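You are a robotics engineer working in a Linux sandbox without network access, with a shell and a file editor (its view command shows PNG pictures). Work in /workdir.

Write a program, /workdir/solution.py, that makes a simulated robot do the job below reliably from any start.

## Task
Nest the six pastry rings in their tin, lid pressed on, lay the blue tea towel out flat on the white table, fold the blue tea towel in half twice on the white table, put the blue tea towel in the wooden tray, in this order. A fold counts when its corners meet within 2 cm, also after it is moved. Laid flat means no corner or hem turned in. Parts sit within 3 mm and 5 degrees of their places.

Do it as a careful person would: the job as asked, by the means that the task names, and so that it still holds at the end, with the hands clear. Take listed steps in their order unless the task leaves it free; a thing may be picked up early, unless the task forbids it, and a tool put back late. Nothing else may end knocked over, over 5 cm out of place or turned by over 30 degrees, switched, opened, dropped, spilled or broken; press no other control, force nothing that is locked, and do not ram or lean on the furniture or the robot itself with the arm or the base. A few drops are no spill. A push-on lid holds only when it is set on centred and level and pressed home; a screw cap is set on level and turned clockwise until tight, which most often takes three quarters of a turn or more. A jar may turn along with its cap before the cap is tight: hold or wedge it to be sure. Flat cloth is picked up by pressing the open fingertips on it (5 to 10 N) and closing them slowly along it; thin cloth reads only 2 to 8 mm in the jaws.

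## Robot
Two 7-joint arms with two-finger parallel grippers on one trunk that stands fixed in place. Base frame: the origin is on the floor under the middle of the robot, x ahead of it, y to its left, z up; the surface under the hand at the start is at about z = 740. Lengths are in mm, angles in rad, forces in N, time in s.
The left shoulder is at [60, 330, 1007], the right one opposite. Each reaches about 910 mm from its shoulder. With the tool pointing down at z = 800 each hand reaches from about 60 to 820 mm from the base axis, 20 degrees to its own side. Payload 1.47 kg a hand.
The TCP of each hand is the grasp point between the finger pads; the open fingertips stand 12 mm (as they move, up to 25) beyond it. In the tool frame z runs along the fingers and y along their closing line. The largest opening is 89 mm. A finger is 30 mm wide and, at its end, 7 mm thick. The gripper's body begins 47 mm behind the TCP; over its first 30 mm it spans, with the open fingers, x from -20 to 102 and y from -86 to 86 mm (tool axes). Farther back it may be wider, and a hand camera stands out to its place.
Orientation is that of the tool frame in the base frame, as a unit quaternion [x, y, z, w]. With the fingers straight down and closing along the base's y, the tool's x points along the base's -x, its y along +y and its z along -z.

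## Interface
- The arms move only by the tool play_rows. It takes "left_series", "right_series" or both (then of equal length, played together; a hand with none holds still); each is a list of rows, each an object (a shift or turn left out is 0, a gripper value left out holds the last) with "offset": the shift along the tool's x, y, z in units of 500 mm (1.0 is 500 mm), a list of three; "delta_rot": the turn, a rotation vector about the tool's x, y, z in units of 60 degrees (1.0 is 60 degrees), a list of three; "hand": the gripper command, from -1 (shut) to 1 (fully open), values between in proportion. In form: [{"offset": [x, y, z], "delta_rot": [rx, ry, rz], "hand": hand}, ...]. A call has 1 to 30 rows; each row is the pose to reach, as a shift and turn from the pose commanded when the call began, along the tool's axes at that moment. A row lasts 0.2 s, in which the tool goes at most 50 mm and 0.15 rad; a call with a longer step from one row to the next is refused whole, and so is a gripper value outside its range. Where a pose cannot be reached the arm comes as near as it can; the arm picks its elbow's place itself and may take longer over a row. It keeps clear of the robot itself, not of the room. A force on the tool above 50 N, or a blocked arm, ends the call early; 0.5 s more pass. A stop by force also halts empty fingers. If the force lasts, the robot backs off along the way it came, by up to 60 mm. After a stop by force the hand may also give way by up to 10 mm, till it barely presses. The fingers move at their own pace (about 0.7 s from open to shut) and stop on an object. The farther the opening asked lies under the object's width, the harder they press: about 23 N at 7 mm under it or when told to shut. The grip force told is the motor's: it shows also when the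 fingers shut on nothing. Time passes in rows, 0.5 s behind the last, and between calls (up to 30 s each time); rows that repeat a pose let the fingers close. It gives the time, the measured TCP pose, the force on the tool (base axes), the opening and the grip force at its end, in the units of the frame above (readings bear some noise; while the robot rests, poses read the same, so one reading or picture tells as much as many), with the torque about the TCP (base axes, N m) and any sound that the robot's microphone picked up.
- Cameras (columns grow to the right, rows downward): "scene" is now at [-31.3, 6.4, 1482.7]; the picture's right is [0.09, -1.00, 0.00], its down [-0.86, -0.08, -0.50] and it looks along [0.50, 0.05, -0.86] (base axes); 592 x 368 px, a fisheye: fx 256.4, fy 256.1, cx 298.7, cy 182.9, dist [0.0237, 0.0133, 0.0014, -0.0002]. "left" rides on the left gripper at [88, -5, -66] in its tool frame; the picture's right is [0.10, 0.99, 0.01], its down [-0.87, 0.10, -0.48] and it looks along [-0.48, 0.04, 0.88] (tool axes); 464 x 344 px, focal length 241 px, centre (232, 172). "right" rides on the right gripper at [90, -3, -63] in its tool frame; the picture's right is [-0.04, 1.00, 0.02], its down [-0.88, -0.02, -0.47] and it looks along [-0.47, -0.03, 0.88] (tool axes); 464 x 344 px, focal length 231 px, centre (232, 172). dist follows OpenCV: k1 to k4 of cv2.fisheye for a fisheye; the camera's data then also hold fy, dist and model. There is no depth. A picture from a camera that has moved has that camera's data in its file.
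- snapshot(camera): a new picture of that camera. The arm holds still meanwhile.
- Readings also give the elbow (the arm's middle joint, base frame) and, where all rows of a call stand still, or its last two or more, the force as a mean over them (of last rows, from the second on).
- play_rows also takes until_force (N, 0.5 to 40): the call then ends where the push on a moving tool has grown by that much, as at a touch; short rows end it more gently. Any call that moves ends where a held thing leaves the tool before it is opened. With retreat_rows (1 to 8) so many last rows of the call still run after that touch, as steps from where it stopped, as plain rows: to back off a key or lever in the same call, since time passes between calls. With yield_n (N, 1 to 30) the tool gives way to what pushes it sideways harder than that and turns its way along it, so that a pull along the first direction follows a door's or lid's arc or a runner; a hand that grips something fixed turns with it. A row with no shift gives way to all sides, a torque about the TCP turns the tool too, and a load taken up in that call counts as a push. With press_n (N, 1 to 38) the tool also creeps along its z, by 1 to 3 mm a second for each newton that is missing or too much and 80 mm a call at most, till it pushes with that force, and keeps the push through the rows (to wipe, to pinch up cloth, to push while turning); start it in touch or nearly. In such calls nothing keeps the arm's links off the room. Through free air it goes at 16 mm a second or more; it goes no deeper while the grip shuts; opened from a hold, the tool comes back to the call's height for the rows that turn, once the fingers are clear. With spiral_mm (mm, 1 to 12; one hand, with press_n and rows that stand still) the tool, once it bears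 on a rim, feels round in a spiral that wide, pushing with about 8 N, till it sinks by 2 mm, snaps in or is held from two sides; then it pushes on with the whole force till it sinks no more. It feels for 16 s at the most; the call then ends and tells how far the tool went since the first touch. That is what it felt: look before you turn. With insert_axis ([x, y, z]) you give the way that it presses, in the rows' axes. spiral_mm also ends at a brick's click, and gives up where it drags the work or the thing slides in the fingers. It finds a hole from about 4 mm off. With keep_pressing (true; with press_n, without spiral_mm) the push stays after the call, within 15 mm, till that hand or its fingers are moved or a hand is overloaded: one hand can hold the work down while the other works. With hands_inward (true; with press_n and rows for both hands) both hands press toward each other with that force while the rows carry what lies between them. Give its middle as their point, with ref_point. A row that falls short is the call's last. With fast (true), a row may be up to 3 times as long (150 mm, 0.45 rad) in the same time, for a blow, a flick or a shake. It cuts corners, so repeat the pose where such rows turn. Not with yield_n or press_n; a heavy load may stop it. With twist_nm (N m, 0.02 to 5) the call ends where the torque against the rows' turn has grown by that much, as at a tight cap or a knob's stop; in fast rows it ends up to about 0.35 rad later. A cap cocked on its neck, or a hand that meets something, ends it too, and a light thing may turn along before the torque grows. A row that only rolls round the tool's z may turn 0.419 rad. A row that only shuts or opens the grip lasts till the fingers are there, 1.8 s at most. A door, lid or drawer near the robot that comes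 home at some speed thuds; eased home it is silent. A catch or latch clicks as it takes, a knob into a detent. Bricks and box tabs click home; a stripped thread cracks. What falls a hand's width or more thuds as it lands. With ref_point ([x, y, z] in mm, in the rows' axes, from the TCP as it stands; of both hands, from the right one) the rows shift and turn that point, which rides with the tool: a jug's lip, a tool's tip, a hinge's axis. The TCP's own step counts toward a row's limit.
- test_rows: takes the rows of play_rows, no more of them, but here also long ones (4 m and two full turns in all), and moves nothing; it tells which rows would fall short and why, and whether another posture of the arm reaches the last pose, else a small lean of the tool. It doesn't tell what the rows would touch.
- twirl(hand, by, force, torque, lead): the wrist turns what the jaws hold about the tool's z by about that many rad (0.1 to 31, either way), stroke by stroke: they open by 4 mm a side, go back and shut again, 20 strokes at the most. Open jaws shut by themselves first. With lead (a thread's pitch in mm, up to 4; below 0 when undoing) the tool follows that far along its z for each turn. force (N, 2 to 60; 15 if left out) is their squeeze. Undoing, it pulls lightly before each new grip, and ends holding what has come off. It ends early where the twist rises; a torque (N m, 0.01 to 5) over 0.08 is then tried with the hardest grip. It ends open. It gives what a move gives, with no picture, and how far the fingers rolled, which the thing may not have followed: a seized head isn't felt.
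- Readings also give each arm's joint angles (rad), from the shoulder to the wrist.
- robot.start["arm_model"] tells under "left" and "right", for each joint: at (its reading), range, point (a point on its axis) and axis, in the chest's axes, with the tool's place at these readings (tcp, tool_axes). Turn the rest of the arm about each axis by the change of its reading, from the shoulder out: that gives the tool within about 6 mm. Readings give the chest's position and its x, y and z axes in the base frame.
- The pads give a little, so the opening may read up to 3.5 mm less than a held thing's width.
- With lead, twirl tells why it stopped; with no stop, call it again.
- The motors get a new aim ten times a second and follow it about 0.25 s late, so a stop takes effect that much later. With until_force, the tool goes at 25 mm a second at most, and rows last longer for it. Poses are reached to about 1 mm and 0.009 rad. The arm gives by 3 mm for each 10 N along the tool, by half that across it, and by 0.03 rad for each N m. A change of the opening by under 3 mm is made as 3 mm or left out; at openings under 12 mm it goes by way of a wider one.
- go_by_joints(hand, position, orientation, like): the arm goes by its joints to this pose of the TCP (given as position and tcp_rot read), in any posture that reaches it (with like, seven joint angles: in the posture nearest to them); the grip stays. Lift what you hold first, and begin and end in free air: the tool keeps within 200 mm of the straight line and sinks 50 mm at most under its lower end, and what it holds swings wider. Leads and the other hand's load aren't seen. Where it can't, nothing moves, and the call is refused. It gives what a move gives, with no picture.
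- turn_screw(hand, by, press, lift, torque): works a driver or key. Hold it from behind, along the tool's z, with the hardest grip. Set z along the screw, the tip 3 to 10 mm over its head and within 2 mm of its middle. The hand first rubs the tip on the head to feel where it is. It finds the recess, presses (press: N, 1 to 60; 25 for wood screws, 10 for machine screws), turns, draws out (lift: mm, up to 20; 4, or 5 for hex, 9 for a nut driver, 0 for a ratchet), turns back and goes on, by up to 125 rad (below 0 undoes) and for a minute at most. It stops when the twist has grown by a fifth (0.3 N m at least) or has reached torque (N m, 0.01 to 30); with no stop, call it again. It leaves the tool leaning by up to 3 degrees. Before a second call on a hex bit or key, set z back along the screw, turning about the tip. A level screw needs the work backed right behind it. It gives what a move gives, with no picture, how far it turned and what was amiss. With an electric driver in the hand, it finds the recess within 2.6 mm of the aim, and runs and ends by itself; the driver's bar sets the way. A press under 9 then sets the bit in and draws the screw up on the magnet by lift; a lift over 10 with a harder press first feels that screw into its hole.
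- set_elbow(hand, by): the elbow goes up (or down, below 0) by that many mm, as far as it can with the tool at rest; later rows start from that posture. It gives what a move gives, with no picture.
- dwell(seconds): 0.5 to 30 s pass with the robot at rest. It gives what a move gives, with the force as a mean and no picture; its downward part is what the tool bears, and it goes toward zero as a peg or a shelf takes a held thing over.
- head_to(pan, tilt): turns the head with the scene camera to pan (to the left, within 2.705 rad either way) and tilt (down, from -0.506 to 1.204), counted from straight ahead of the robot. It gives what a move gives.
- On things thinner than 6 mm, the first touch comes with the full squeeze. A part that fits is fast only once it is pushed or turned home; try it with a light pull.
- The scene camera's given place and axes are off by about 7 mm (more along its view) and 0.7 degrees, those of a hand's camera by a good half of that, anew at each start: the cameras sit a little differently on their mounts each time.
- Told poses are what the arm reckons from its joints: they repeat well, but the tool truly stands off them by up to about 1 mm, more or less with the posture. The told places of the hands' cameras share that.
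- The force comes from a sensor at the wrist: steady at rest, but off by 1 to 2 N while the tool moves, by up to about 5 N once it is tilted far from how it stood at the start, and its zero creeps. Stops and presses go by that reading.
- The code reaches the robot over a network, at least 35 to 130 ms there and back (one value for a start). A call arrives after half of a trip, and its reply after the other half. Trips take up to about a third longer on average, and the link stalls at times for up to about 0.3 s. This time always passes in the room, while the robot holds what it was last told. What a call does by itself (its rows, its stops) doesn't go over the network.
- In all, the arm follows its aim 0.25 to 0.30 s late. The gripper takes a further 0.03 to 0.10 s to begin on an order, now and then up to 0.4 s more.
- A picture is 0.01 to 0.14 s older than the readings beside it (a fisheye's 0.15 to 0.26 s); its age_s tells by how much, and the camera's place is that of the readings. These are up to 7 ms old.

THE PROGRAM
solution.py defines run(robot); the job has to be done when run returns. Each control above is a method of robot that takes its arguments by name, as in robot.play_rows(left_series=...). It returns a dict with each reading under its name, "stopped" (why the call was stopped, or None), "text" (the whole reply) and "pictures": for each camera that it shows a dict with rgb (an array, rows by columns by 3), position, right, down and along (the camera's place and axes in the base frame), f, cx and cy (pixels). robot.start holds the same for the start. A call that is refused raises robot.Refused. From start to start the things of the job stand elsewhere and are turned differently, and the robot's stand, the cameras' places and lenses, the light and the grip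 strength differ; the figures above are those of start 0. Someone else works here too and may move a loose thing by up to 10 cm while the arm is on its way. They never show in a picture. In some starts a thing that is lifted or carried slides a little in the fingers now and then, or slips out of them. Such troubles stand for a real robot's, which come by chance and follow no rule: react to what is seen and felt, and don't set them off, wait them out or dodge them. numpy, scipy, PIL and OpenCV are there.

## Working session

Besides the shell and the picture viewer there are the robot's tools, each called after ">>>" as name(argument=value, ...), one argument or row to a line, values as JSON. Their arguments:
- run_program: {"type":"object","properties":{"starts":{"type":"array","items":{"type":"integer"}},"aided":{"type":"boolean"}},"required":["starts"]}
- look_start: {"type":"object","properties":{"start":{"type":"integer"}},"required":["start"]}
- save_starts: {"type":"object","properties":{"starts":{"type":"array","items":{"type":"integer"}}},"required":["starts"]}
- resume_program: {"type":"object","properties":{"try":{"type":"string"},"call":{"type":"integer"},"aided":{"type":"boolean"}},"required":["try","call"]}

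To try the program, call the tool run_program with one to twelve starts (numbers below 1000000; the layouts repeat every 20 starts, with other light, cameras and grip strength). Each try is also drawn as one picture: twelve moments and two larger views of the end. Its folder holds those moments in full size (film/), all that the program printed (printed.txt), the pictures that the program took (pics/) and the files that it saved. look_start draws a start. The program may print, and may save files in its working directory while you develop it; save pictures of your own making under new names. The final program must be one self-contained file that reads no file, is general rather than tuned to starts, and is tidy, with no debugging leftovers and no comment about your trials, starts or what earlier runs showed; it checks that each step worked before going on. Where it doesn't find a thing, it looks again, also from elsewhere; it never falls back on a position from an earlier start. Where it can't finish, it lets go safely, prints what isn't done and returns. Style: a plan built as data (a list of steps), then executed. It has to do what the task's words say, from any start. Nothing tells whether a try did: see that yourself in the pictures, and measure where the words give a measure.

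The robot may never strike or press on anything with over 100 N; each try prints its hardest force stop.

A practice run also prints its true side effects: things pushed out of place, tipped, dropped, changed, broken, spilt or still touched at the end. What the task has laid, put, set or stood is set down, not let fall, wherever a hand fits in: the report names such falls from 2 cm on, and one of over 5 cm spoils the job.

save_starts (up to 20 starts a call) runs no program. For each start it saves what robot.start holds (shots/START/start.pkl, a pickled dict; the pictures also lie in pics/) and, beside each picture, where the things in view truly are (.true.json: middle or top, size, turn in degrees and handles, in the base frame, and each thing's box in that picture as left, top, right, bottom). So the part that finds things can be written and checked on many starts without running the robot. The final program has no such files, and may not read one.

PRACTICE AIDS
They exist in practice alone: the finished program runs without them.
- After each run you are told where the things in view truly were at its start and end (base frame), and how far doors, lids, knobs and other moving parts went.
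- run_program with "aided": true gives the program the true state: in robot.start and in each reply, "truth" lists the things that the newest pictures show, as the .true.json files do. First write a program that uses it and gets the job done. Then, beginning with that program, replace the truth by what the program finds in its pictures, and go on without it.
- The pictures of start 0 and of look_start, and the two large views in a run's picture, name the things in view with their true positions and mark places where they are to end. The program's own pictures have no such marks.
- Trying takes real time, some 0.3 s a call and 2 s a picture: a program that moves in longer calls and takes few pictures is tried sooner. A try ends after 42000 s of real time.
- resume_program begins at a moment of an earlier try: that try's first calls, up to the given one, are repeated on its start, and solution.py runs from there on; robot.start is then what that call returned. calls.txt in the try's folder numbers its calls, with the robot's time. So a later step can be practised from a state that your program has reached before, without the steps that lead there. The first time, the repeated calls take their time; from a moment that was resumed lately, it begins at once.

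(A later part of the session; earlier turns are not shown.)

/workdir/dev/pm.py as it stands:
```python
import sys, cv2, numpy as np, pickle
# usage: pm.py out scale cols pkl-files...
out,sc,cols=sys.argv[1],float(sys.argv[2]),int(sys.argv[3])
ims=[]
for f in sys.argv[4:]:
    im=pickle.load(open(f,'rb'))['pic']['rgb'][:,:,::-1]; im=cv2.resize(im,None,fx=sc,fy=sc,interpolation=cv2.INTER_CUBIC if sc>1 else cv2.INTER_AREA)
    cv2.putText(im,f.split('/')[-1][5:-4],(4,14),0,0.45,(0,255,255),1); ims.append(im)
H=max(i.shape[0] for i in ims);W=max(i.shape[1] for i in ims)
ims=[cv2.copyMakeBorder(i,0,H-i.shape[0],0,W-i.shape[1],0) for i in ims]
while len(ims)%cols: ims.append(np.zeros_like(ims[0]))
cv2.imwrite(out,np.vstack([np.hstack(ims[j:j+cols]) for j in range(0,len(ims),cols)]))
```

>>> resume_program(
  try="036_start18",
  call=230,
  aided=true,
)

```text
start 18: the program ran to its end; ended at 474 s after 36 calls; force stops 0; side effects: none; picture: runs/049_start18/film.png
truly, at the start (base frame, mm): smallest pastry ring middle [310.0, -44.0, 751.0], turned -99.0 degrees; very small pastry ring middle [329.0, 131.0, 751.0], turned 17.0 degrees; small pastry ring middle [437.0, 146.0, 751.0], turned 47.0 degrees; medium pastry ring middle [330.0, -190.0, 751.0], turned 147.0 degrees; large pastry ring middle [439.0, 352.0, 751.0], turned 87.0 degrees; largest pastry ring middle [398.0, -156.0, 751.0], turned -87.0 degrees; tin lid middle [359.0, 225.0, 750.0], turned -43.0 degrees; blue tea towel middle [511.0, 3.0, 760.0], its own corners [[584.0, 110.0, 737.0], [604.0, 17.0, 737.0], [400.0, -78.0, 737.0], [583.0, 41.0, 769.0]], 18% lying open; white table top [577.0, 393.0, 736.0], turned -85.0 degrees; linen tray top [497.0, -326.0, 742.0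], turned -84.0 degrees; green t-shirt middle [452.0, 563.0, 764.0], its own corners (two of the hem, then the upper outer ends) [[509.0, 510.0, 738.0], [417.0, 539.0, 737.0], [510.0, 628.0, 737.0], [497.0, 584.0, 772.0]], the middle of its top edge [486.0, 591.0, 765.0], 22% lying open; ring tin middle [480.0, 278.0, 755.0], turned -102.0 degrees; wooden tray middle [497.0, -326.0, 751.0], turned -84.0 degrees
truly, at the end (base frame, mm): tin lid middle [483.0, 278.0, 780.0], turned -42.0 degrees; blue tea towel middle [429.0, 32.0, 741.0], its own corners [[352.0, -79.0, 745.0], [370.0, -90.0, 741.0], [355.0, -85.0, 738.0], [358.0, -81.0, 745.0]], 26% lying open; white table top [577.0, 393.0, 736.0], turned -85.0 degrees; linen tray top [497.0, -326.0, 742.0], turned -84.0 degrees; ring tin middle [483.0, 278.0, 755.0], turned -102.0 degrees; wooden tray middle [497.0, -326.0, 751.0], turned -84.0 degrees; green t-shirt middle [452.0, 563.0, 764.0], its own corners (two of the hem, then the upper outer ends) [[509.0, 510.0, 738.0], [417.0, 539.0, 737.0], [510.0, 628.0, 737.0], [497.0, 584.0, 772.0]], the middle of its top edge [486.0, 591.0, 765.0], 22% lying open
slid 337 [[-21, 156, -1], [-15, -170, -11], [-14, -181, -7], [-19, 147, -3]] [50.2, 50.2]
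[[-24.0, -181.0], [210.0, -173.0], [209.0, 153.0], [-24.0, 161.0]]
clasped 322 [[-7, 143, 40], [-18, -162, -16], [-17, -175, -12], [-12, 139, 29]] [50.2, 3.3]
hung 345 [[131, -86, 371], [129, -101, 44], [132, -97, 26], [130, -91, 360]] [3.3, 2.6]
trailed 288 [[325, -86, 160], [96, -99, 10], [81, -94, 5], [324, -90, 149]] [3.3, 2.6]
  seen [[90.6, 69.3], [85.1, -102.4]]
near 93 [[123, -77, 87], [97, -100, 10], [82, -94, 5], [127, -81, 75]] [3.3, 2.6]
  seen [[84.4, 119.7], [103.0, -176.8]]
down 56 [[101, -77, 55], [97, -99, 10], [82, -94, 5], [106, -82, 43]] [3.3, 2.6]
released 21 [[79, -88, 9], [96, -101, 5], [81, -94, 2], [85, -91, 9]] [70.0, 70.0]
Sheet(corners=array([[349.6297244 , -88.88039896],
       [521.89464219, -75.36996559],
       [509.45695692, 161.38396052],
       [341.07401403, 150.87352737]]), flaw=10.53647564200811)
```

```bash
cd /workdir && D=$(ls -d runs/*|tail -1); python3 dev/pm.py view/a.png 0.55 5 $(ls $D/snap_*.pkl | tail -n +3); grep -A1 -E "REACH" $D/log.txt | cut -c1-200
```

```text
(no output)
```

View /workdir/view/a.png

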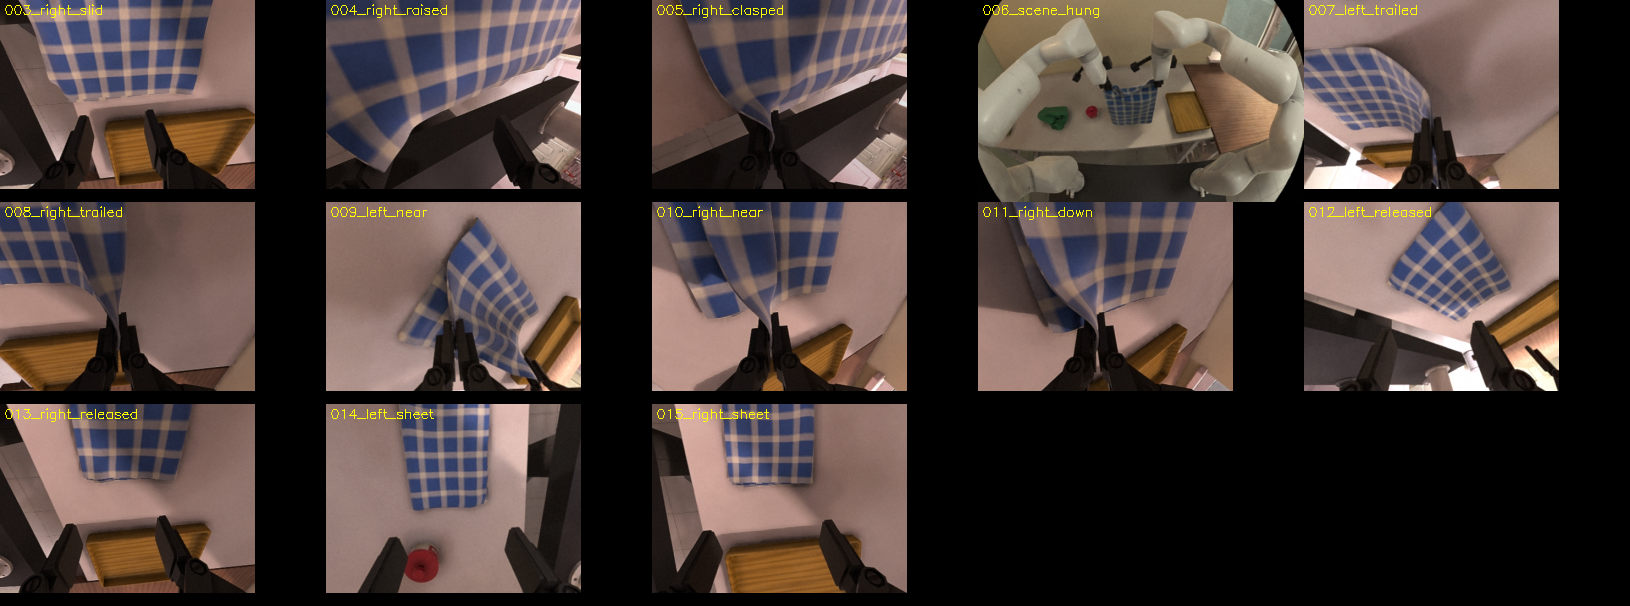

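```bash
cd /workdir && ls src dev && wc -l src/*.py && cat src/00_head.py src/10_geometry.py src/20_view.py
```

```text
dev:
base0.py
base1.py
common.py
geo.py
lay.py
lg.sh
lim.py
mk.sh
mkres.sh
mkx.sh
mont.py
overview.py
par.py
pm.py
t1.py
t2.py
t3.py
t4.py
t5.py
t6.py
t7.py
t8.py
t9.py
t_cal.py
t_cal2.py
t_coarse.py
t_mount.py
top.py
x1.py
x10.py
x11.py
x11h.py
x12.py
x13.py
x13h.py
x14.py
x15.py
x15h.py
x16.py
x17.py
x18.py
x19.py
x2.py
x3.py
x4.py
x5.py
x5h.py
x6.py
x7.py
x8.py
x9.py
x_base.py
y1.py
y2.py
y3.py
y4.py
y5.py
y6.py
y_base.py
yr.py
z1.py
z2.py
z3.py
z4.py
z5.py
z6.py
z7.py
z8.py
z9.py

src:
00_head.py
10_geometry.py
20_view.py
25_mount.py
30_circles.py
32_scene.py
34_cloth.py
35_arms.py
40_rig.py
50_bench.py
60_tin.py
70_hands.py
72_towel.py
90_plan.py
   51 src/00_head.py
   80 src/10_geometry.py
   90 src/20_view.py
   67 src/25_mount.py
  136 src/30_circles.py
   64 src/32_scene.py
  116 src/34_cloth.py
   48 src/35_arms.py
  107 src/40_rig.py
  124 src/50_bench.py
  225 src/60_tin.py
   93 src/70_hands.py
  286 src/72_towel.py
   57 src/90_plan.py
 1544 total
"""Nest six pastry rings in their tin, close it, then spread, fold and put away a tea towel.

Lengths are in mm, angles in rad and forces in N; places are in the robot's base frame.
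"""
from dataclasses import dataclass
from functools import partial
from typing import Callable, Optional

import cv2
import numpy as np
from scipy import ndimage, optimize, signal
from scipy.spatial.transform import Rotation

HANDS = ("left", "right")
SIDE = {"left": 1, "right": -1}
OTHER = {"left": "right", "right": "left"}
SHOULDER = {hand: np.array([60.0, 330.0 * SIDE[hand]]) for hand in HANDS}
EASY_REACH = 630.0  # from the shoulder, seen from above, with the tool pointing down
SHOULDER_Z = 1007.0
ARM_LENGTH = 636.0  # from the shoulder to the wrist's bend, a little short of straight
WRIST_CRANK = 76.0
WRIST_LENGTH = 247.0
WRIST_RANGE = 2.85
OPEN = 89.0
FINGER_WIDTH = 30.0
FINGER_THICKNESS = 7.0
ROUGH_TABLE_Z = 740.0

RING_NAMES = ("largest", "large", "medium", "small", "very small", "smallest")
RING_RADII = (29.5, 25.7, 21.9, 18.1, 14.3, 10.5)
RING_HEIGHT = 30.0
WALL = 1.8
TIN_RADIUS = 34.1
TIN_HEIGHT = 37.0
TIN_FLOOR = 4.0
LID_RADIUS = 37.0
LID_HEIGHT = 9.0
LID_SEAT = 30.0  # the height of the lid's lower edge on the closed tin
KNOB_RADIUS = 11.0
KNOB_TOP = 28.0
TRAY_SIZE = (300.0, 230.0)
TRAY_HEIGHT = 30.0
TRAY_FLOOR = 6.0
TOWEL_LENGTH = 470.0
TOWEL_WIDTH = 330.0


class Stuck(Exception):
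    """A step cannot be finished."""


# ---------------------------------------------------------------- geometry


def unit(vector):
    return np.asarray(vector, float) / (np.linalg.norm(vector) + 1e-12)


def distance(a, b):
    return float(np.linalg.norm(np.subtract(a, b)))


def heading(angle):
    return np.stack([np.cos(angle), np.sin(angle)], axis=-1)


def bearing(vector):
    return float(np.arctan2(vector[1], vector[0]))


def wrap(angle, period=2 * np.pi):
    return (angle + period / 2) % period - period / 2


def at(xy, z):
    """Points of the plane, raised to the height z."""
    xy = np.asarray(xy, float)[..., :2]
    return np.concatenate([xy, np.broadcast_to(z, xy.shape[:-1])[..., None]], axis=-1)


def turn(vector):
    return Rotation.from_rotvec(vector).as_matrix()


def turn_vector(matrix):
    return Rotation.from_matrix(matrix).as_rotvec()


def pose(xy, z, yaw, lean=(0.0, 0.0)):
    """A tool pose: fingers down, the camera behind them looking toward yaw, then swung by lean."""
    return np.array([xy[0], xy[1], z, yaw, lean[0], lean[1]], float)


def tool_axes(tool):
    return turn([tool[5], -tool[4], 0]) @ turn([0, 0, tool[3]]) @ np.diag([-1.0, 1.0, -1.0])


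def shifted(tool, xy=(0.0, 0.0), z=0.0):
    return tool + pose(xy, z, 0.0)


def fingertip(opening):
    """How far the fingertips stand beyond the TCP: they swing on links of 55 mm."""
    return float(np.sqrt(55.0 ** 2 - (opening / 2 - 9.0) ** 2) - 30.0)


class Grid:
    """A patch of a level plane as an array: rows run along x, columns along y."""

    def __init__(self, low, high, cell):
        self.low = np.asarray(low, float)[:2]
        self.cell = cell
        self.shape = tuple(np.round((np.asarray(high)[:2] - self.low) / cell).astype(int) + 1)
        self.xy = self.place(np.moveaxis(np.indices(self.shape), 0, -1))

    @classmethod
    def around(cls, centre, half, cell):
        centre = np.asarray(centre, float)[:2]
        return cls(centre - half, centre + half, cell)

    def place(self, index):
        return self.low + np.asarray(index) * self.cell

    def index(self, xy):
        return (np.asarray(xy)[..., :2] - self.low) / self.cell

    def sample(self, values, xy):
        index = np.moveaxis(np.atleast_2d(self.index(xy)), -1, 0)
        return ndimage.map_coordinates(values.astype(np.float32), index, order=1)


# ---------------------------------------------------------------- pictures


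class View:
    """A picture with its camera; `error` is the mount's shift and turn in the camera's axes."""

    def __init__(self, picture, error=None):
        self.picture = picture
        self.rgb = picture["rgb"].astype(np.float32)
        self.usable = np.ones(self.rgb.shape[:2], np.float32)
        self.white = None
        self.correct(np.zeros(6) if error is None else error)

    def correct(self, error):
        told = np.array([self.picture[axis] for axis in ("right", "down", "along")], float)
        self.position = np.asarray(self.picture["position"], float) + error[:3] @ told
        self.axes = turn(error[3:]) @ told

    def project(self, points):
        picture = self.picture
        x, y, z = np.moveaxis((points - self.position) @ self.axes.T, -1, 0)
        if picture.get("model") == "fisheye":
            off_axis = np.hypot(x, y) + 1e-9
            angle = np.arctan2(off_axis, z)
            scale = angle * np.polyval([*picture["dist"][::-1], 1.0], angle ** 2) / off_axis
        else:
            scale = 1.0 / np.maximum(z, 1.0)
        return np.stack([picture["cx"] + picture["f"] * scale * x,
                         picture["cy"] + picture.get("fy", picture["f"]) * scale * y], axis=-1)

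    def rays(self, pixels):
        picture = self.picture
        focal = [picture["f"], picture.get("fy", picture["f"])]
        flat = (np.asarray(pixels, float) - [picture["cx"], picture["cy"]]) / focal
        if picture.get("model") == "fisheye":
            angle = bent = np.linalg.norm(flat, axis=-1, keepdims=True) + 1e-9
            for _ in range(6):
                angle = bent / np.polyval([*picture["dist"][::-1], 1.0], angle ** 2)
            flat = flat * np.tan(np.minimum(angle, 1.5)) / bent
        rays = at(flat, 1.0) @ self.axes
        return rays / np.linalg.norm(rays, axis=-1, keepdims=True)

    def on_plane(self, pixels, z):
        rays = self.rays(pixels)
        return self.position[:2] + rays[..., :2] * (z - self.position[2]) / rays[..., 2:]

    def sample(self, points, image=None):
        """Colours at a two-dimensional array of points, and which of them are in plain view."""
        pixels = self.project(points).astype(np.float32)
        values = cv2.remap(self.rgb if image is None else image, pixels, None, cv2.INTER_CUBIC,
                           borderMode=cv2.BORDER_REPLICATE)
        return values, cv2.remap(self.usable, pixels, None, cv2.INTER_LINEAR) > 0.99

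    def tints(self):
        """Images of redness and blueness against green, both zero for the table's own colour."""
        white = table_white(self) if self.white is None else self.white
        logs = np.log(cv2.GaussianBlur(self.rgb, (0, 0), 0.7) / white + 0.08).astype(np.float32)
        return logs[..., 0] - logs[..., 1], logs[..., 2] - logs[..., 1]

    def hide_gripper(self, tcp, axes, opening, margin):
        inner, tip = opening / 2, fingertip(opening)
        boxes = [((-15, 15), (inner, inner + 8), (-40, tip)),
                 ((-16, 16), (inner, inner + 13), (-40, tip - 11)),
                 ((-20, 20), (inner, inner + 36), (-70, tip - 50)),
                 ((-20, 22), (0, 86), (-70, -44))]
        for xs, ys, zs in boxes:
            spans = [(low - margin, high + margin) for low, high in (xs, ys, zs)]
            corners = np.stack(np.meshgrid(*spans), axis=-1).reshape(-1, 3)
            for side in (1, -1):
                pixels = self.project(tcp + (corners * [1, side, 1]) @ axes.T)
                cv2.fillConvexPoly(self.usable, cv2.convexHull(pixels.astype(np.int32)), 0)


def brightness(colours):
    return np.log(np.maximum(colours.mean(axis=-1), 0) + 25.0)


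def table_white(view):
    """The table's colour: that of the picture's bright, even parts."""
    light = ndimage.gaussian_filter(brightness(view.rgb), 1.5)
    even = (ndimage.maximum_filter(light, 15) - ndimage.minimum_filter(light, 15) < 0.1) & (view.usable > 0)
    even &= light > np.percentile(light, 40)
    return np.median(view.rgb[even if even.sum() > 200 else light >= np.percentile(light, 90)], axis=0)


def largest_patch(mask):
    labels, count = ndimage.label(mask)
    return labels == 1 + np.bincount(labels.ravel())[1:].argmax() if count else mask
```

```bash
cd /workdir && cat src/70_hands.py src/72_towel.py
```

```text
# ---------------------------------------------------------------- handling the towel

HANG = 485.0  # fingertips this far over the table hold the towel clear of it by a short edge
EMPTY = 0.7  # shut jaws that read less than this hold no cloth
# By the number of folds: the depth and height from which the towel is looked at, its length along the lane and its width.
SHAPES = ((270, 260, TOWEL_LENGTH, TOWEL_WIDTH), (190, 170, TOWEL_LENGTH / 2, TOWEL_WIDTH),
          (160, 150, TOWEL_WIDTH / 2, TOWEL_LENGTH / 2))


def together(*stations):
    """Each hand's waypoints, from stations that give a pose for each hand."""
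    return {hand: [station[hand] for station in stations] for hand in stations[0]}


class Hands:
    """Pinches, carries and lets go of cloth."""

    def __init__(self, bench):
        self.bench, self.rig = bench, bench.rig
        self.holding = set()

    def spot(self, hand, xy, height, yaw=None, lean=(0.0, 0.0)):
        return reaching(hand, xy, self.bench.z + height, self.rig.aim[hand][3] if yaw is None else yaw, lean)

    def tips(self, hand):
        return self.rig.position(hand) + fingertip(0) * self.rig.axes(hand)[:, 2]

    def span(self):
        return distance(self.tips("left"), self.tips("right"))

    def resting(self, hand, xy, yaw, lean, opening):
        """The pose in which the lowest corner of the open fingertips is just over the table."""
        tool = self.spot(hand, xy, 0, yaw, lean)
        dip = np.abs(tool_axes(tool)[2, :2]) @ [FINGER_WIDTH / 2, opening / 2]
        return tips_at(xy, self.bench.z + 3.5 + dip, yaw, tool[4:], opening)

    def pinch(self, shapes, opening):
        """Press the open fingertips on the cloth and close them; shapes give each hand's pose by opening."""
        rig = self.rig
        openings = np.r_[[opening] * 4, np.linspace(opening, 0, int(opening / 5.5) + 1)[1:], 0, 0]
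        paths = {hand: [shape(width) for width in openings] for hand, shape in shapes.items()}
        self.carry({hand: [shifted(path[0], z=70), path[0]] for hand, path in paths.items()}, step=25, opening=opening)
        rig.move(paths, opening=openings, press_n=7)
        self.holding |= set(shapes)
        self.carry({hand: shifted(path[-1], z=self.lift) for hand, path in paths.items()})

    lift = 22

    def scoop(self, tips, yaws, opening, rise=0.0, beyond=6.0):
        """Pinch at tips: the inner finger pins the cloth, and the outer one sweeps the tip up to it."""
        def shape(hand, width):
            tip, tilt = tips[hand], min(np.arcsin(min(rise / (width + FINGER_THICKNESS), 1.0)), 0.36)
            middle = tip.place + (opening - beyond - np.cos(tilt) * width / 2) * tip.inward
            tool = self.resting(hand, middle, yaws[hand], tilt * tip.inward, opening)
            return shifted(tool, z=np.sin(tilt) * (width - opening) / 2)

        self.pinch({hand: partial(shape, hand) for hand in tips}, opening)

    def gather(self, grips, opening, floor=0.0):
        """Pinch up a pleat between both fingers; grips give each hand's place, yaw and lean."""
        tools = {hand: shifted(self.resting(hand, *grip, opening), z=floor) for hand, grip in grips.items()}
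        self.pinch({hand: lambda _, tool=tool: tool for hand, tool in tools.items()}, opening)

    def carry(self, goals, step=30.0, **options):
        if not self.rig.move(goals, step=step, **options):
            raise Stuck(self.rig.now["stopped"] or "an arm did not get to its place")
        if any(self.rig.opening(hand) < EMPTY for hand in self.holding):
            raise Stuck("the towel is not in the grip")

    def stretch(self, limit):
        """Draw the hands apart till the cloth between them is just taut; gives their distance."""
        rig = self.rig
        apart = unit((self.tips("left") - self.tips("right"))[:2])
        slack = (rig.force("right") - rig.force("left"))[:2] @ apart
        for _ in range(6):
            way = max(limit - self.span(), 2.0) / 2 * apart
            if rig.move({hand: shifted(rig.aim[hand], SIDE[hand] * way) for hand in HANDS}, step=3, until_force=1.3):
                raise Stuck("the towel did not come taut")
            if (rig.force("right") - rig.force("left"))[:2] @ apart - slack > 1.0:
                break
        span = self.span()
        self.carry({hand: shifted(rig.aim[hand], -4 * SIDE[hand] * apart) for hand in HANDS})
        return span

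    def release(self, hands, opening):
        self.rig.grip(hands, opening)
        self.holding -= set(hands)


def easy_yaw(hand, xy, yaw, wanted, period=np.pi):
    return min(yaw_choices(hand, xy, yaw, period), key=lambda choice: abs(choice - wanted))


class TowelWork:
    """Spreads the towel in the lane between the tin and the tray, folds it and puts it away."""

    def __init__(self, bench):
        self.bench, self.rig, self.hands = bench, bench.rig, Hands(bench)

    @property
    def lane(self):
        """The frame of the free lane: from the front edge, along its middle."""
        bench = self.bench
        left = bench.table.local(bench.tin.centre)[1] - LID_RADIUS
        right = bench.table.local(bench.tray.place(rectangle(TRAY_SIZE)))[:, 1].max()
        return Frame(bench.table.place((0, max((left + right) / 2, left - TOWEL_WIDTH / 2 - 55))), bench.table.yaw)

    def abreast(self, depth, height, span, turns=(1, 1), lean=0.0, swing=0.0, tilts=(0.0, 0.0)):
        """Both hands side by side over the lane.

        turns: each wrist's outward turn, in right angles. lean: the fingers point ahead by this much.
        swing: the pair is turned about its middle. tilts: each hand's fingers point inward by this much.
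        """
        line = Frame(self.lane.place((depth, 0)), self.lane.yaw + swing)
        return {hand: self.hands.spot(hand, line.place((0, SIDE[hand] * span / 2)), height,
                                      line.yaw + SIDE[hand] * turned * np.pi / 2, (lean, -SIDE[hand] * inward) @ line.axes)
                for hand, turned, inward in zip(HANDS, turns, tilts)}

    # Looking

    def border(self, views, centre, half, cell=1.5, height=3.0):
        grid = Grid.around(centre, half, cell)
        return outline(towel_mask(views, grid, self.bench.z + height, self.bench.table), grid)

    def look_down(self, hand, xy, height, yaw):
        """A picture of a place from a hand that stands this high."""
        self.hands.carry({hand: self.hands.spot(hand, xy + (45 - 0.3 * height) * heading(yaw), height, yaw)},
                         step=45, hold=1, opening=OPEN)
        return self.rig.look(hand)

    def survey(self, depth, height):
        """The towel's border, seen from both hands over the lane."""
        self.hands.carry(self.abreast(depth, height, 250, tilts=(0.35, 0.35)), step=45, hold=1, opening=OPEN)
        return self.border([self.rig.look(hand) for hand in HANDS], self.lane.place((depth, 0)), 380)

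    def sheet(self, folds):
        """The towel's outline, which has to be that of so many folds."""
        depth, height, length, width = SHAPES[folds]
        sheet = fit_sheet(self.survey(depth, height), self.lane.yaw)
        if not sheet.measures(length, width, 14):
            raise Stuck("the towel does not lie " + ("squarely folded" if folds else "flat"))
        return sheet

    # Finding a short edge

    def take_tip(self, hand, tip, wanted_yaw):
        """Look at a tip from close by and pinch it."""
        yaw = easy_yaw(hand, tip.place, bearing(tip.inward) + np.pi / 2, wanted_yaw)
        border = self.border([self.look_down(hand, tip.place, 125, yaw)], tip.place, 130, 1.0)
        outward = border @ -tip.inward - 3 * np.maximum(np.linalg.norm(border - tip.place, axis=1) - 30, 0)
        close = tip_at(border, int(outward.argmax()))
        if distance(close.place, tip.place) > 55:
            raise Stuck("the towel's tip was no longer in its place")
        self.hands.scoop({hand: close}, {hand: easy_yaw(hand, close.place, bearing(close.inward) + np.pi / 2, yaw)}, 52)

    def take_any_tip(self, middle):
        """With the right hand, pinch the tip that stands out farthest from the heap, or else its middle."""
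        bench = self.bench
        border = self.border([self.look_down("right", middle + (0, 10), 360, -np.pi / 2)], middle, 380)
        middle = border.mean(axis=0)

        def room(xy):
            return min(distance(xy, bench.tin.centre) - LID_RADIUS, bench.table.local(xy)[0] + 5, bench.off_tray(xy))

        def merit(tip):
            return (distance(tip.place, middle) - 40 * abs(tip.angle - np.pi / 2)
                    - max(distance(tip.place, SHOULDER["right"]) - EASY_REACH, 0))

        tips = find_tips(border) + [farthest_tip(border, direction) for direction in DIRECTIONS[::9]]
        tips = [tip for tip in tips if room(tip.place) > 25]
        if tips:
            self.take_tip("right", max(tips, key=merit), -np.pi)
        else:
            self.hands.gather({"right": (middle, -np.pi / 2, (0.0, 0.0))}, 60, floor=TRAY_FLOOR + 5)

    def hanging_length(self, hand):
        """How far the towel hangs down from the other hand, seen from the side."""
        top = self.hands.tips(OTHER[hand])
        yaw = self.lane.yaw + SIDE[hand] * 1.5 * np.pi
        self.hands.carry({hand: self.hands.spot(hand, top[:2] - 250 * heading(yaw), 240, yaw, 0.55 * heading(yaw))},
                         step=45, hold=2, opening=OPEN)
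        grid = Grid((-160, 280), (160, 600), 3.0)
        dye, _ = dye_map([self.rig.look(hand)], top + grid.xy @ [at(self.lane.axes[0], 0), (0, 0, -1)])
        return grid.xy[blue_squares(dye, grid), 1].max(initial=300)

    def take_lowest_corner(self, hand):
        """Let the towel hang from the other hand, draw its lowest corner out over the table and pinch it."""
        hands, lane, other, side = self.hands, self.lane, OTHER[hand], SIDE[hand]

        def held(across, height):
            return hands.spot(other, lane.place((140, side * across)), height)

        self.bench.park(hand)
        hands.carry({other: [shifted(self.rig.aim[other], z=100), held(100, 600)]})
        length = min(self.hanging_length(hand), 560)
        hands.carry({other: [held(140, length + 40), held(0, length - 40), held(-230, length - 215)]}, step=25)
        view = self.look_down(hand, lane.place((140, side * 90)), 250, self.rig.aim[hand][3])
        tip = farthest_tip(self.border([view], lane.place((140, side * 60)), 250), side * lane.axes[1])
        if side * lane.local(tip.place)[1] < -30:
            raise Stuck("the towel's lowest corner did not come to lie on the table")
        self.take_tip(hand, tip, side * np.pi)

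    def lay_loose_corners(self, hand):
        """Stretch the towel between the hands, trail its loose corners over the table and free this hand."""
        hands, lane = self.hands, self.lane

        def ridge(depth, height, span):
            return {each: hands.spot(each, lane.place((depth, SIDE[each] * span / 2 - 40)), height) for each in HANDS}

        hands.carry(ridge(60, 330, hands.span()))
        span = hands.stretch(600) - 10
        hands.carry(together(ridge(20, 330, span), ridge(120, 255, span), ridge(340, 115, span)), step=25)
        hands.carry({hand: hands.spot(hand, lane.place((350, SIDE[hand] * (span / 2 - 90) - 30)), 45)})
        hands.release([hand], 50)
        self.rig.shift([hand], z=150)

    def take_next_corner(self, hand):
        """Pinch the loose corner that shares a short edge with the other hand's; False if none shows."""
        lane, held = self.lane, self.hands.tips(OTHER[hand])
        view = self.look_down(hand, lane.place((180, SIDE[hand] * 50 - 30)), 270, lane.yaw + SIDE[hand] * np.pi)

        def misfit(tip):
            return abs(distance(at(tip.place, self.bench.z), held) - 250) + 100 * abs(tip.angle - np.pi / 2)

        tips = [tip for tip in find_tips(self.border([view], lane.place((140, 0)), 300))
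                if lane.local(tip.place)[0] < 270 and misfit(tip) < 75]
        if tips:
            self.take_tip(hand, min(tips, key=misfit), SIDE[hand] * 1.5 * np.pi)
        return bool(tips)

    def take_corners(self, border, end):
        """Pinch both corners of the towel's far (1) or near (-1) end; False unless they lie open."""
        tips = {hand: farthest_tip(border, (end, SIDE[hand]) @ self.lane.axes) for hand in HANDS}
        if (abs(distance(tips["left"].place, tips["right"].place) - TOWEL_WIDTH + 12) > 24
                or any(abs(tip.angle - np.pi / 2) > 0.4 or self.lane.local(tip.place)[0] < 8 for tip in tips.values())):
            return False
        self.hands.scoop(tips, {hand: easy_yaw(hand, tip.place, bearing(tip.inward) + np.pi / 2, SIDE[hand] * np.pi / 2)
                                for hand, tip in tips.items()}, 42)
        return True

    def hang(self, span, turns):
        """Raise the towel by two corners and draw them apart; gives the span at which to carry it."""
        self.hands.carry(self.abreast(180, HANG, span, turns))
        return max(self.hands.stretch(TOWEL_WIDTH + 15) - 6, span)

    def take_short_edge(self, middle):
        """Pass the towel from corner to corner till it hangs untwisted by a short edge; gives span and turns."""
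        hands = self.hands
        self.take_any_tip(middle)
        for _ in range(4):
            (holder,) = hands.holding
            self.take_lowest_corner(OTHER[holder])
            self.lay_loose_corners(holder)
            if self.take_next_corner(holder):
                hands.carry(self.abreast(220, 220, 205, (2.7, 2.7)))
                for turned in (3, 1):
                    turns = [3 if hand == holder else turned for hand in HANDS]
                    span = self.hang(205, turns)
                    if span > TOWEL_WIDTH - 72:
                        return span, turns
                hands.release([OTHER[holder]], OPEN)
        raise Stuck("no short edge of the towel was found")

    def open_out(self):
        """Get hold of a short edge and trail the other one flat over the table."""
        self.bench.park(*HANDS)
        border = self.border([self.rig.look("scene")], self.lane.place((300, 0)), 600, 3.0)
        nearly_flat = cv2.contourArea(border.astype(np.float32)) > 0.8 * TOWEL_LENGTH * TOWEL_WIDTH
        if nearly_flat and self.take_corners(self.survey(120, 200), -1):
            span, turns = self.hang(265, (1, 1)), (1, 1)
        else:
            self.bench.park("left")
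            span, turns = self.take_short_edge(border.mean(axis=0))
        self.hands.carry(together(*[self.abreast(depth, height, span, turns) for depth, height in
                                    ((490, 475), (240, 360), (-30, 200), (130, 120), (130, 30))]))
        self.hands.release(HANDS, 50)
        self.rig.shift(HANDS, z=110)

    # Laying out, folding and putting away

    def lay_flat(self):
        """Take the towel up by its far corners and draw it flat over the table's front edge."""
        hands = self.hands
        if not self.take_corners(self.survey(220, 200), 1):
            raise Stuck("the towel's far corners do not lie open")
        span = self.hang(265, (1, 1))
        hands.carry(together(*[self.abreast(depth, height, span, (turned, turned), lean) for depth, height, turned, lean in (
            (-45, HANG, 1, 0), (-45, 420, 1, 0), (60, 370, 1, 0), (250, 180, 1, 0), (420, 50, 1.3, 0), (490, 16, 1.5, 0.4))]))
        hands.release(HANDS, 30)
        self.rig.shift(HANDS, z=35, opening=60)

    def smooth_corners(self):
        """Stroke the two corners that were just let go outward."""
        hands = self.hands
        strokes = {}
        for hand in HANDS:
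            outward, yaw = unit((1, SIDE[hand]) @ self.lane.axes), self.rig.aim[hand][3]
            strokes[hand] = [shifted(hands.resting(hand, hands.tips(hand)[:2] + way * outward, yaw, 0.15 * outward, 0), z=height)
                             for way, height in ((-35, 35), (-30, 1.5), (50, 1.5), (50, 80))]
        hands.carry({hand: stroke[0] for hand, stroke in strokes.items()}, step=12, opening=0)
        hands.carry(strokes, step=16)

    def spread(self):
        self.open_out()
        self.lay_flat()
        self.smooth_corners()

    def fold(self, folds):
        """Lift the towel by the line of the next crease and draw both halves over the front edge together."""
        hands, lane = self.hands, self.lane
        corners = np.roll(self.sheet(folds).corners, -folds, axis=0)
        left, right = corners[2:].mean(axis=0), corners[:2].mean(axis=0)
        drop = distance(corners[0], corners[1]) / 2
        turns, tilt, insets = ((1, 3), 0.4, (23, 13)) if folds else ((1, 1), 0.0, (16, 16))
        swing = wrap(bearing(left - right) - np.pi / 2 - lane.yaw)
        axes, depth = Frame(left, lane.yaw + swing).axes, lane.local(corners)[:, 0].mean()
        hands.carry(together(*[self.abreast(depth, 150, 290, turns, swing=part * swing) for part in (0.5, 1)]), step=45)
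        hands.gather({hand: (end + (-3, -SIDE[hand] * inset) @ axes, lane.yaw + swing + SIDE[hand] * turned * np.pi / 2,
                             -inward * axes[1])
                      for hand, end, inset, turned, inward in zip(HANDS, (left, right), insets, turns, (tilt, 0))}, 46)
        held = partial(self.abreast, span=distance(left, right) - sum(insets) - 3, turns=turns, tilts=(tilt, 0.0))
        end = drop + 75
        hands.carry({hand: shifted(self.rig.aim[hand], -2 * SIDE[hand] * axes[1], drop - 20) for hand in HANDS})
        hands.carry(together(*[held(depth, drop + 25, swing=part * swing) for part in (0.8, 0.6, 0.4, 0.2, 0)],
                             held(-45, drop + 25), held(-45, drop - 50), held(40, drop - 75), held(end - 110, 55, lean=-0.2),
                             held(end - 30, 25, lean=-0.5), held(end, 12 + 15 * tilt, lean=-0.5)), step=25)
        hands.release(HANDS, 26)
        hands.carry(together(held(end + 22, 52, lean=-0.5), held(end, 130)))

    def put_away(self):
        """Take the folded towel by its four loose corners and trail it into the tray."""
        bench, hands = self.bench, self.hands
        bench.find_tray()
        corners = self.sheet(2).corners
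        bench.park("left")
        tip = Tip(corners[3], unit(unit(corners[0] - corners[3]) + unit(corners[2] - corners[3])), np.pi / 2)
        yaw = easy_yaw("right", tip.place, bearing(tip.inward) + np.pi / 2, -0.75 * np.pi)
        hands.scoop({"right": tip}, {"right": yaw}, 70, rise=7)
        target = bench.tray.place((TOWEL_LENGTH / 4, TOWEL_WIDTH / 4))
        inward = unit(bench.tray.origin - target)
        yaw += wrap(bearing(inward) - bearing(corners[1] - corners[3]))

        def over(back, height, lean=0.0):
            return hands.spot("right", target + (60 + back) * inward, TRAY_FLOOR + height, yaw, lean * inward)

        hands.carry({"right": [hands.spot("right", corners.mean(axis=0), 290), over(235, 285)]})
        hands.carry({"right": [over(235, 225), over(195, 180), over(90, 70), over(25, 32), over(0, 16, -0.6)]}, step=20)
        hands.release(["right"], 30)
        hands.carry({"right": over(0, 45, -0.6)}, opening=80)
        hands.carry({"right": over(0, 110, -0.3)})

    def check_put_away(self):
        tray = self.bench.tray
        view = self.look_down("right", tray.place((-20, -60)), 220, tray.yaw - np.pi / 2)
        sheet = fit_sheet(self.border([view], tray.origin, 260, height=TRAY_FLOOR + 6), tray.yaw)
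        inside = (np.abs(tray.local(sheet.corners)) < np.divide(TRAY_SIZE, 2)).all()
        if not (inside and sheet.measures(TOWEL_LENGTH / 2, TOWEL_WIDTH / 2, 30)):
            raise Stuck("the towel does not lie folded in the tray")

    def let_go(self):
        """Bring what the hands still hold of the towel down in the lane, and clear them."""
        hands, rig = self.hands, self.rig

        def bring(depth, height):
            way = self.lane.place((depth, 0)) - np.mean([hands.tips(hand)[:2] for hand in hands.holding], axis=0)
            rig.move({hand: hands.spot(hand, hands.tips(hand)[:2] + way, height) for hand in hands.holding}, step=30)

        if any(hands.tips(hand)[2] > self.bench.z + 60 for hand in hands.holding):
            bring(150, 430)
            for hand in [hand for hand in hands.holding if rig.opening(hand) < EMPTY]:
                hands.release([hand], OPEN)
                self.bench.park(hand)
            if hands.holding:
                bring(380, 65 if len(hands.holding) == 2 else 35)
        if hands.holding:
            hands.release(list(hands.holding), 50)
        self.bench.park(*HANDS)
```

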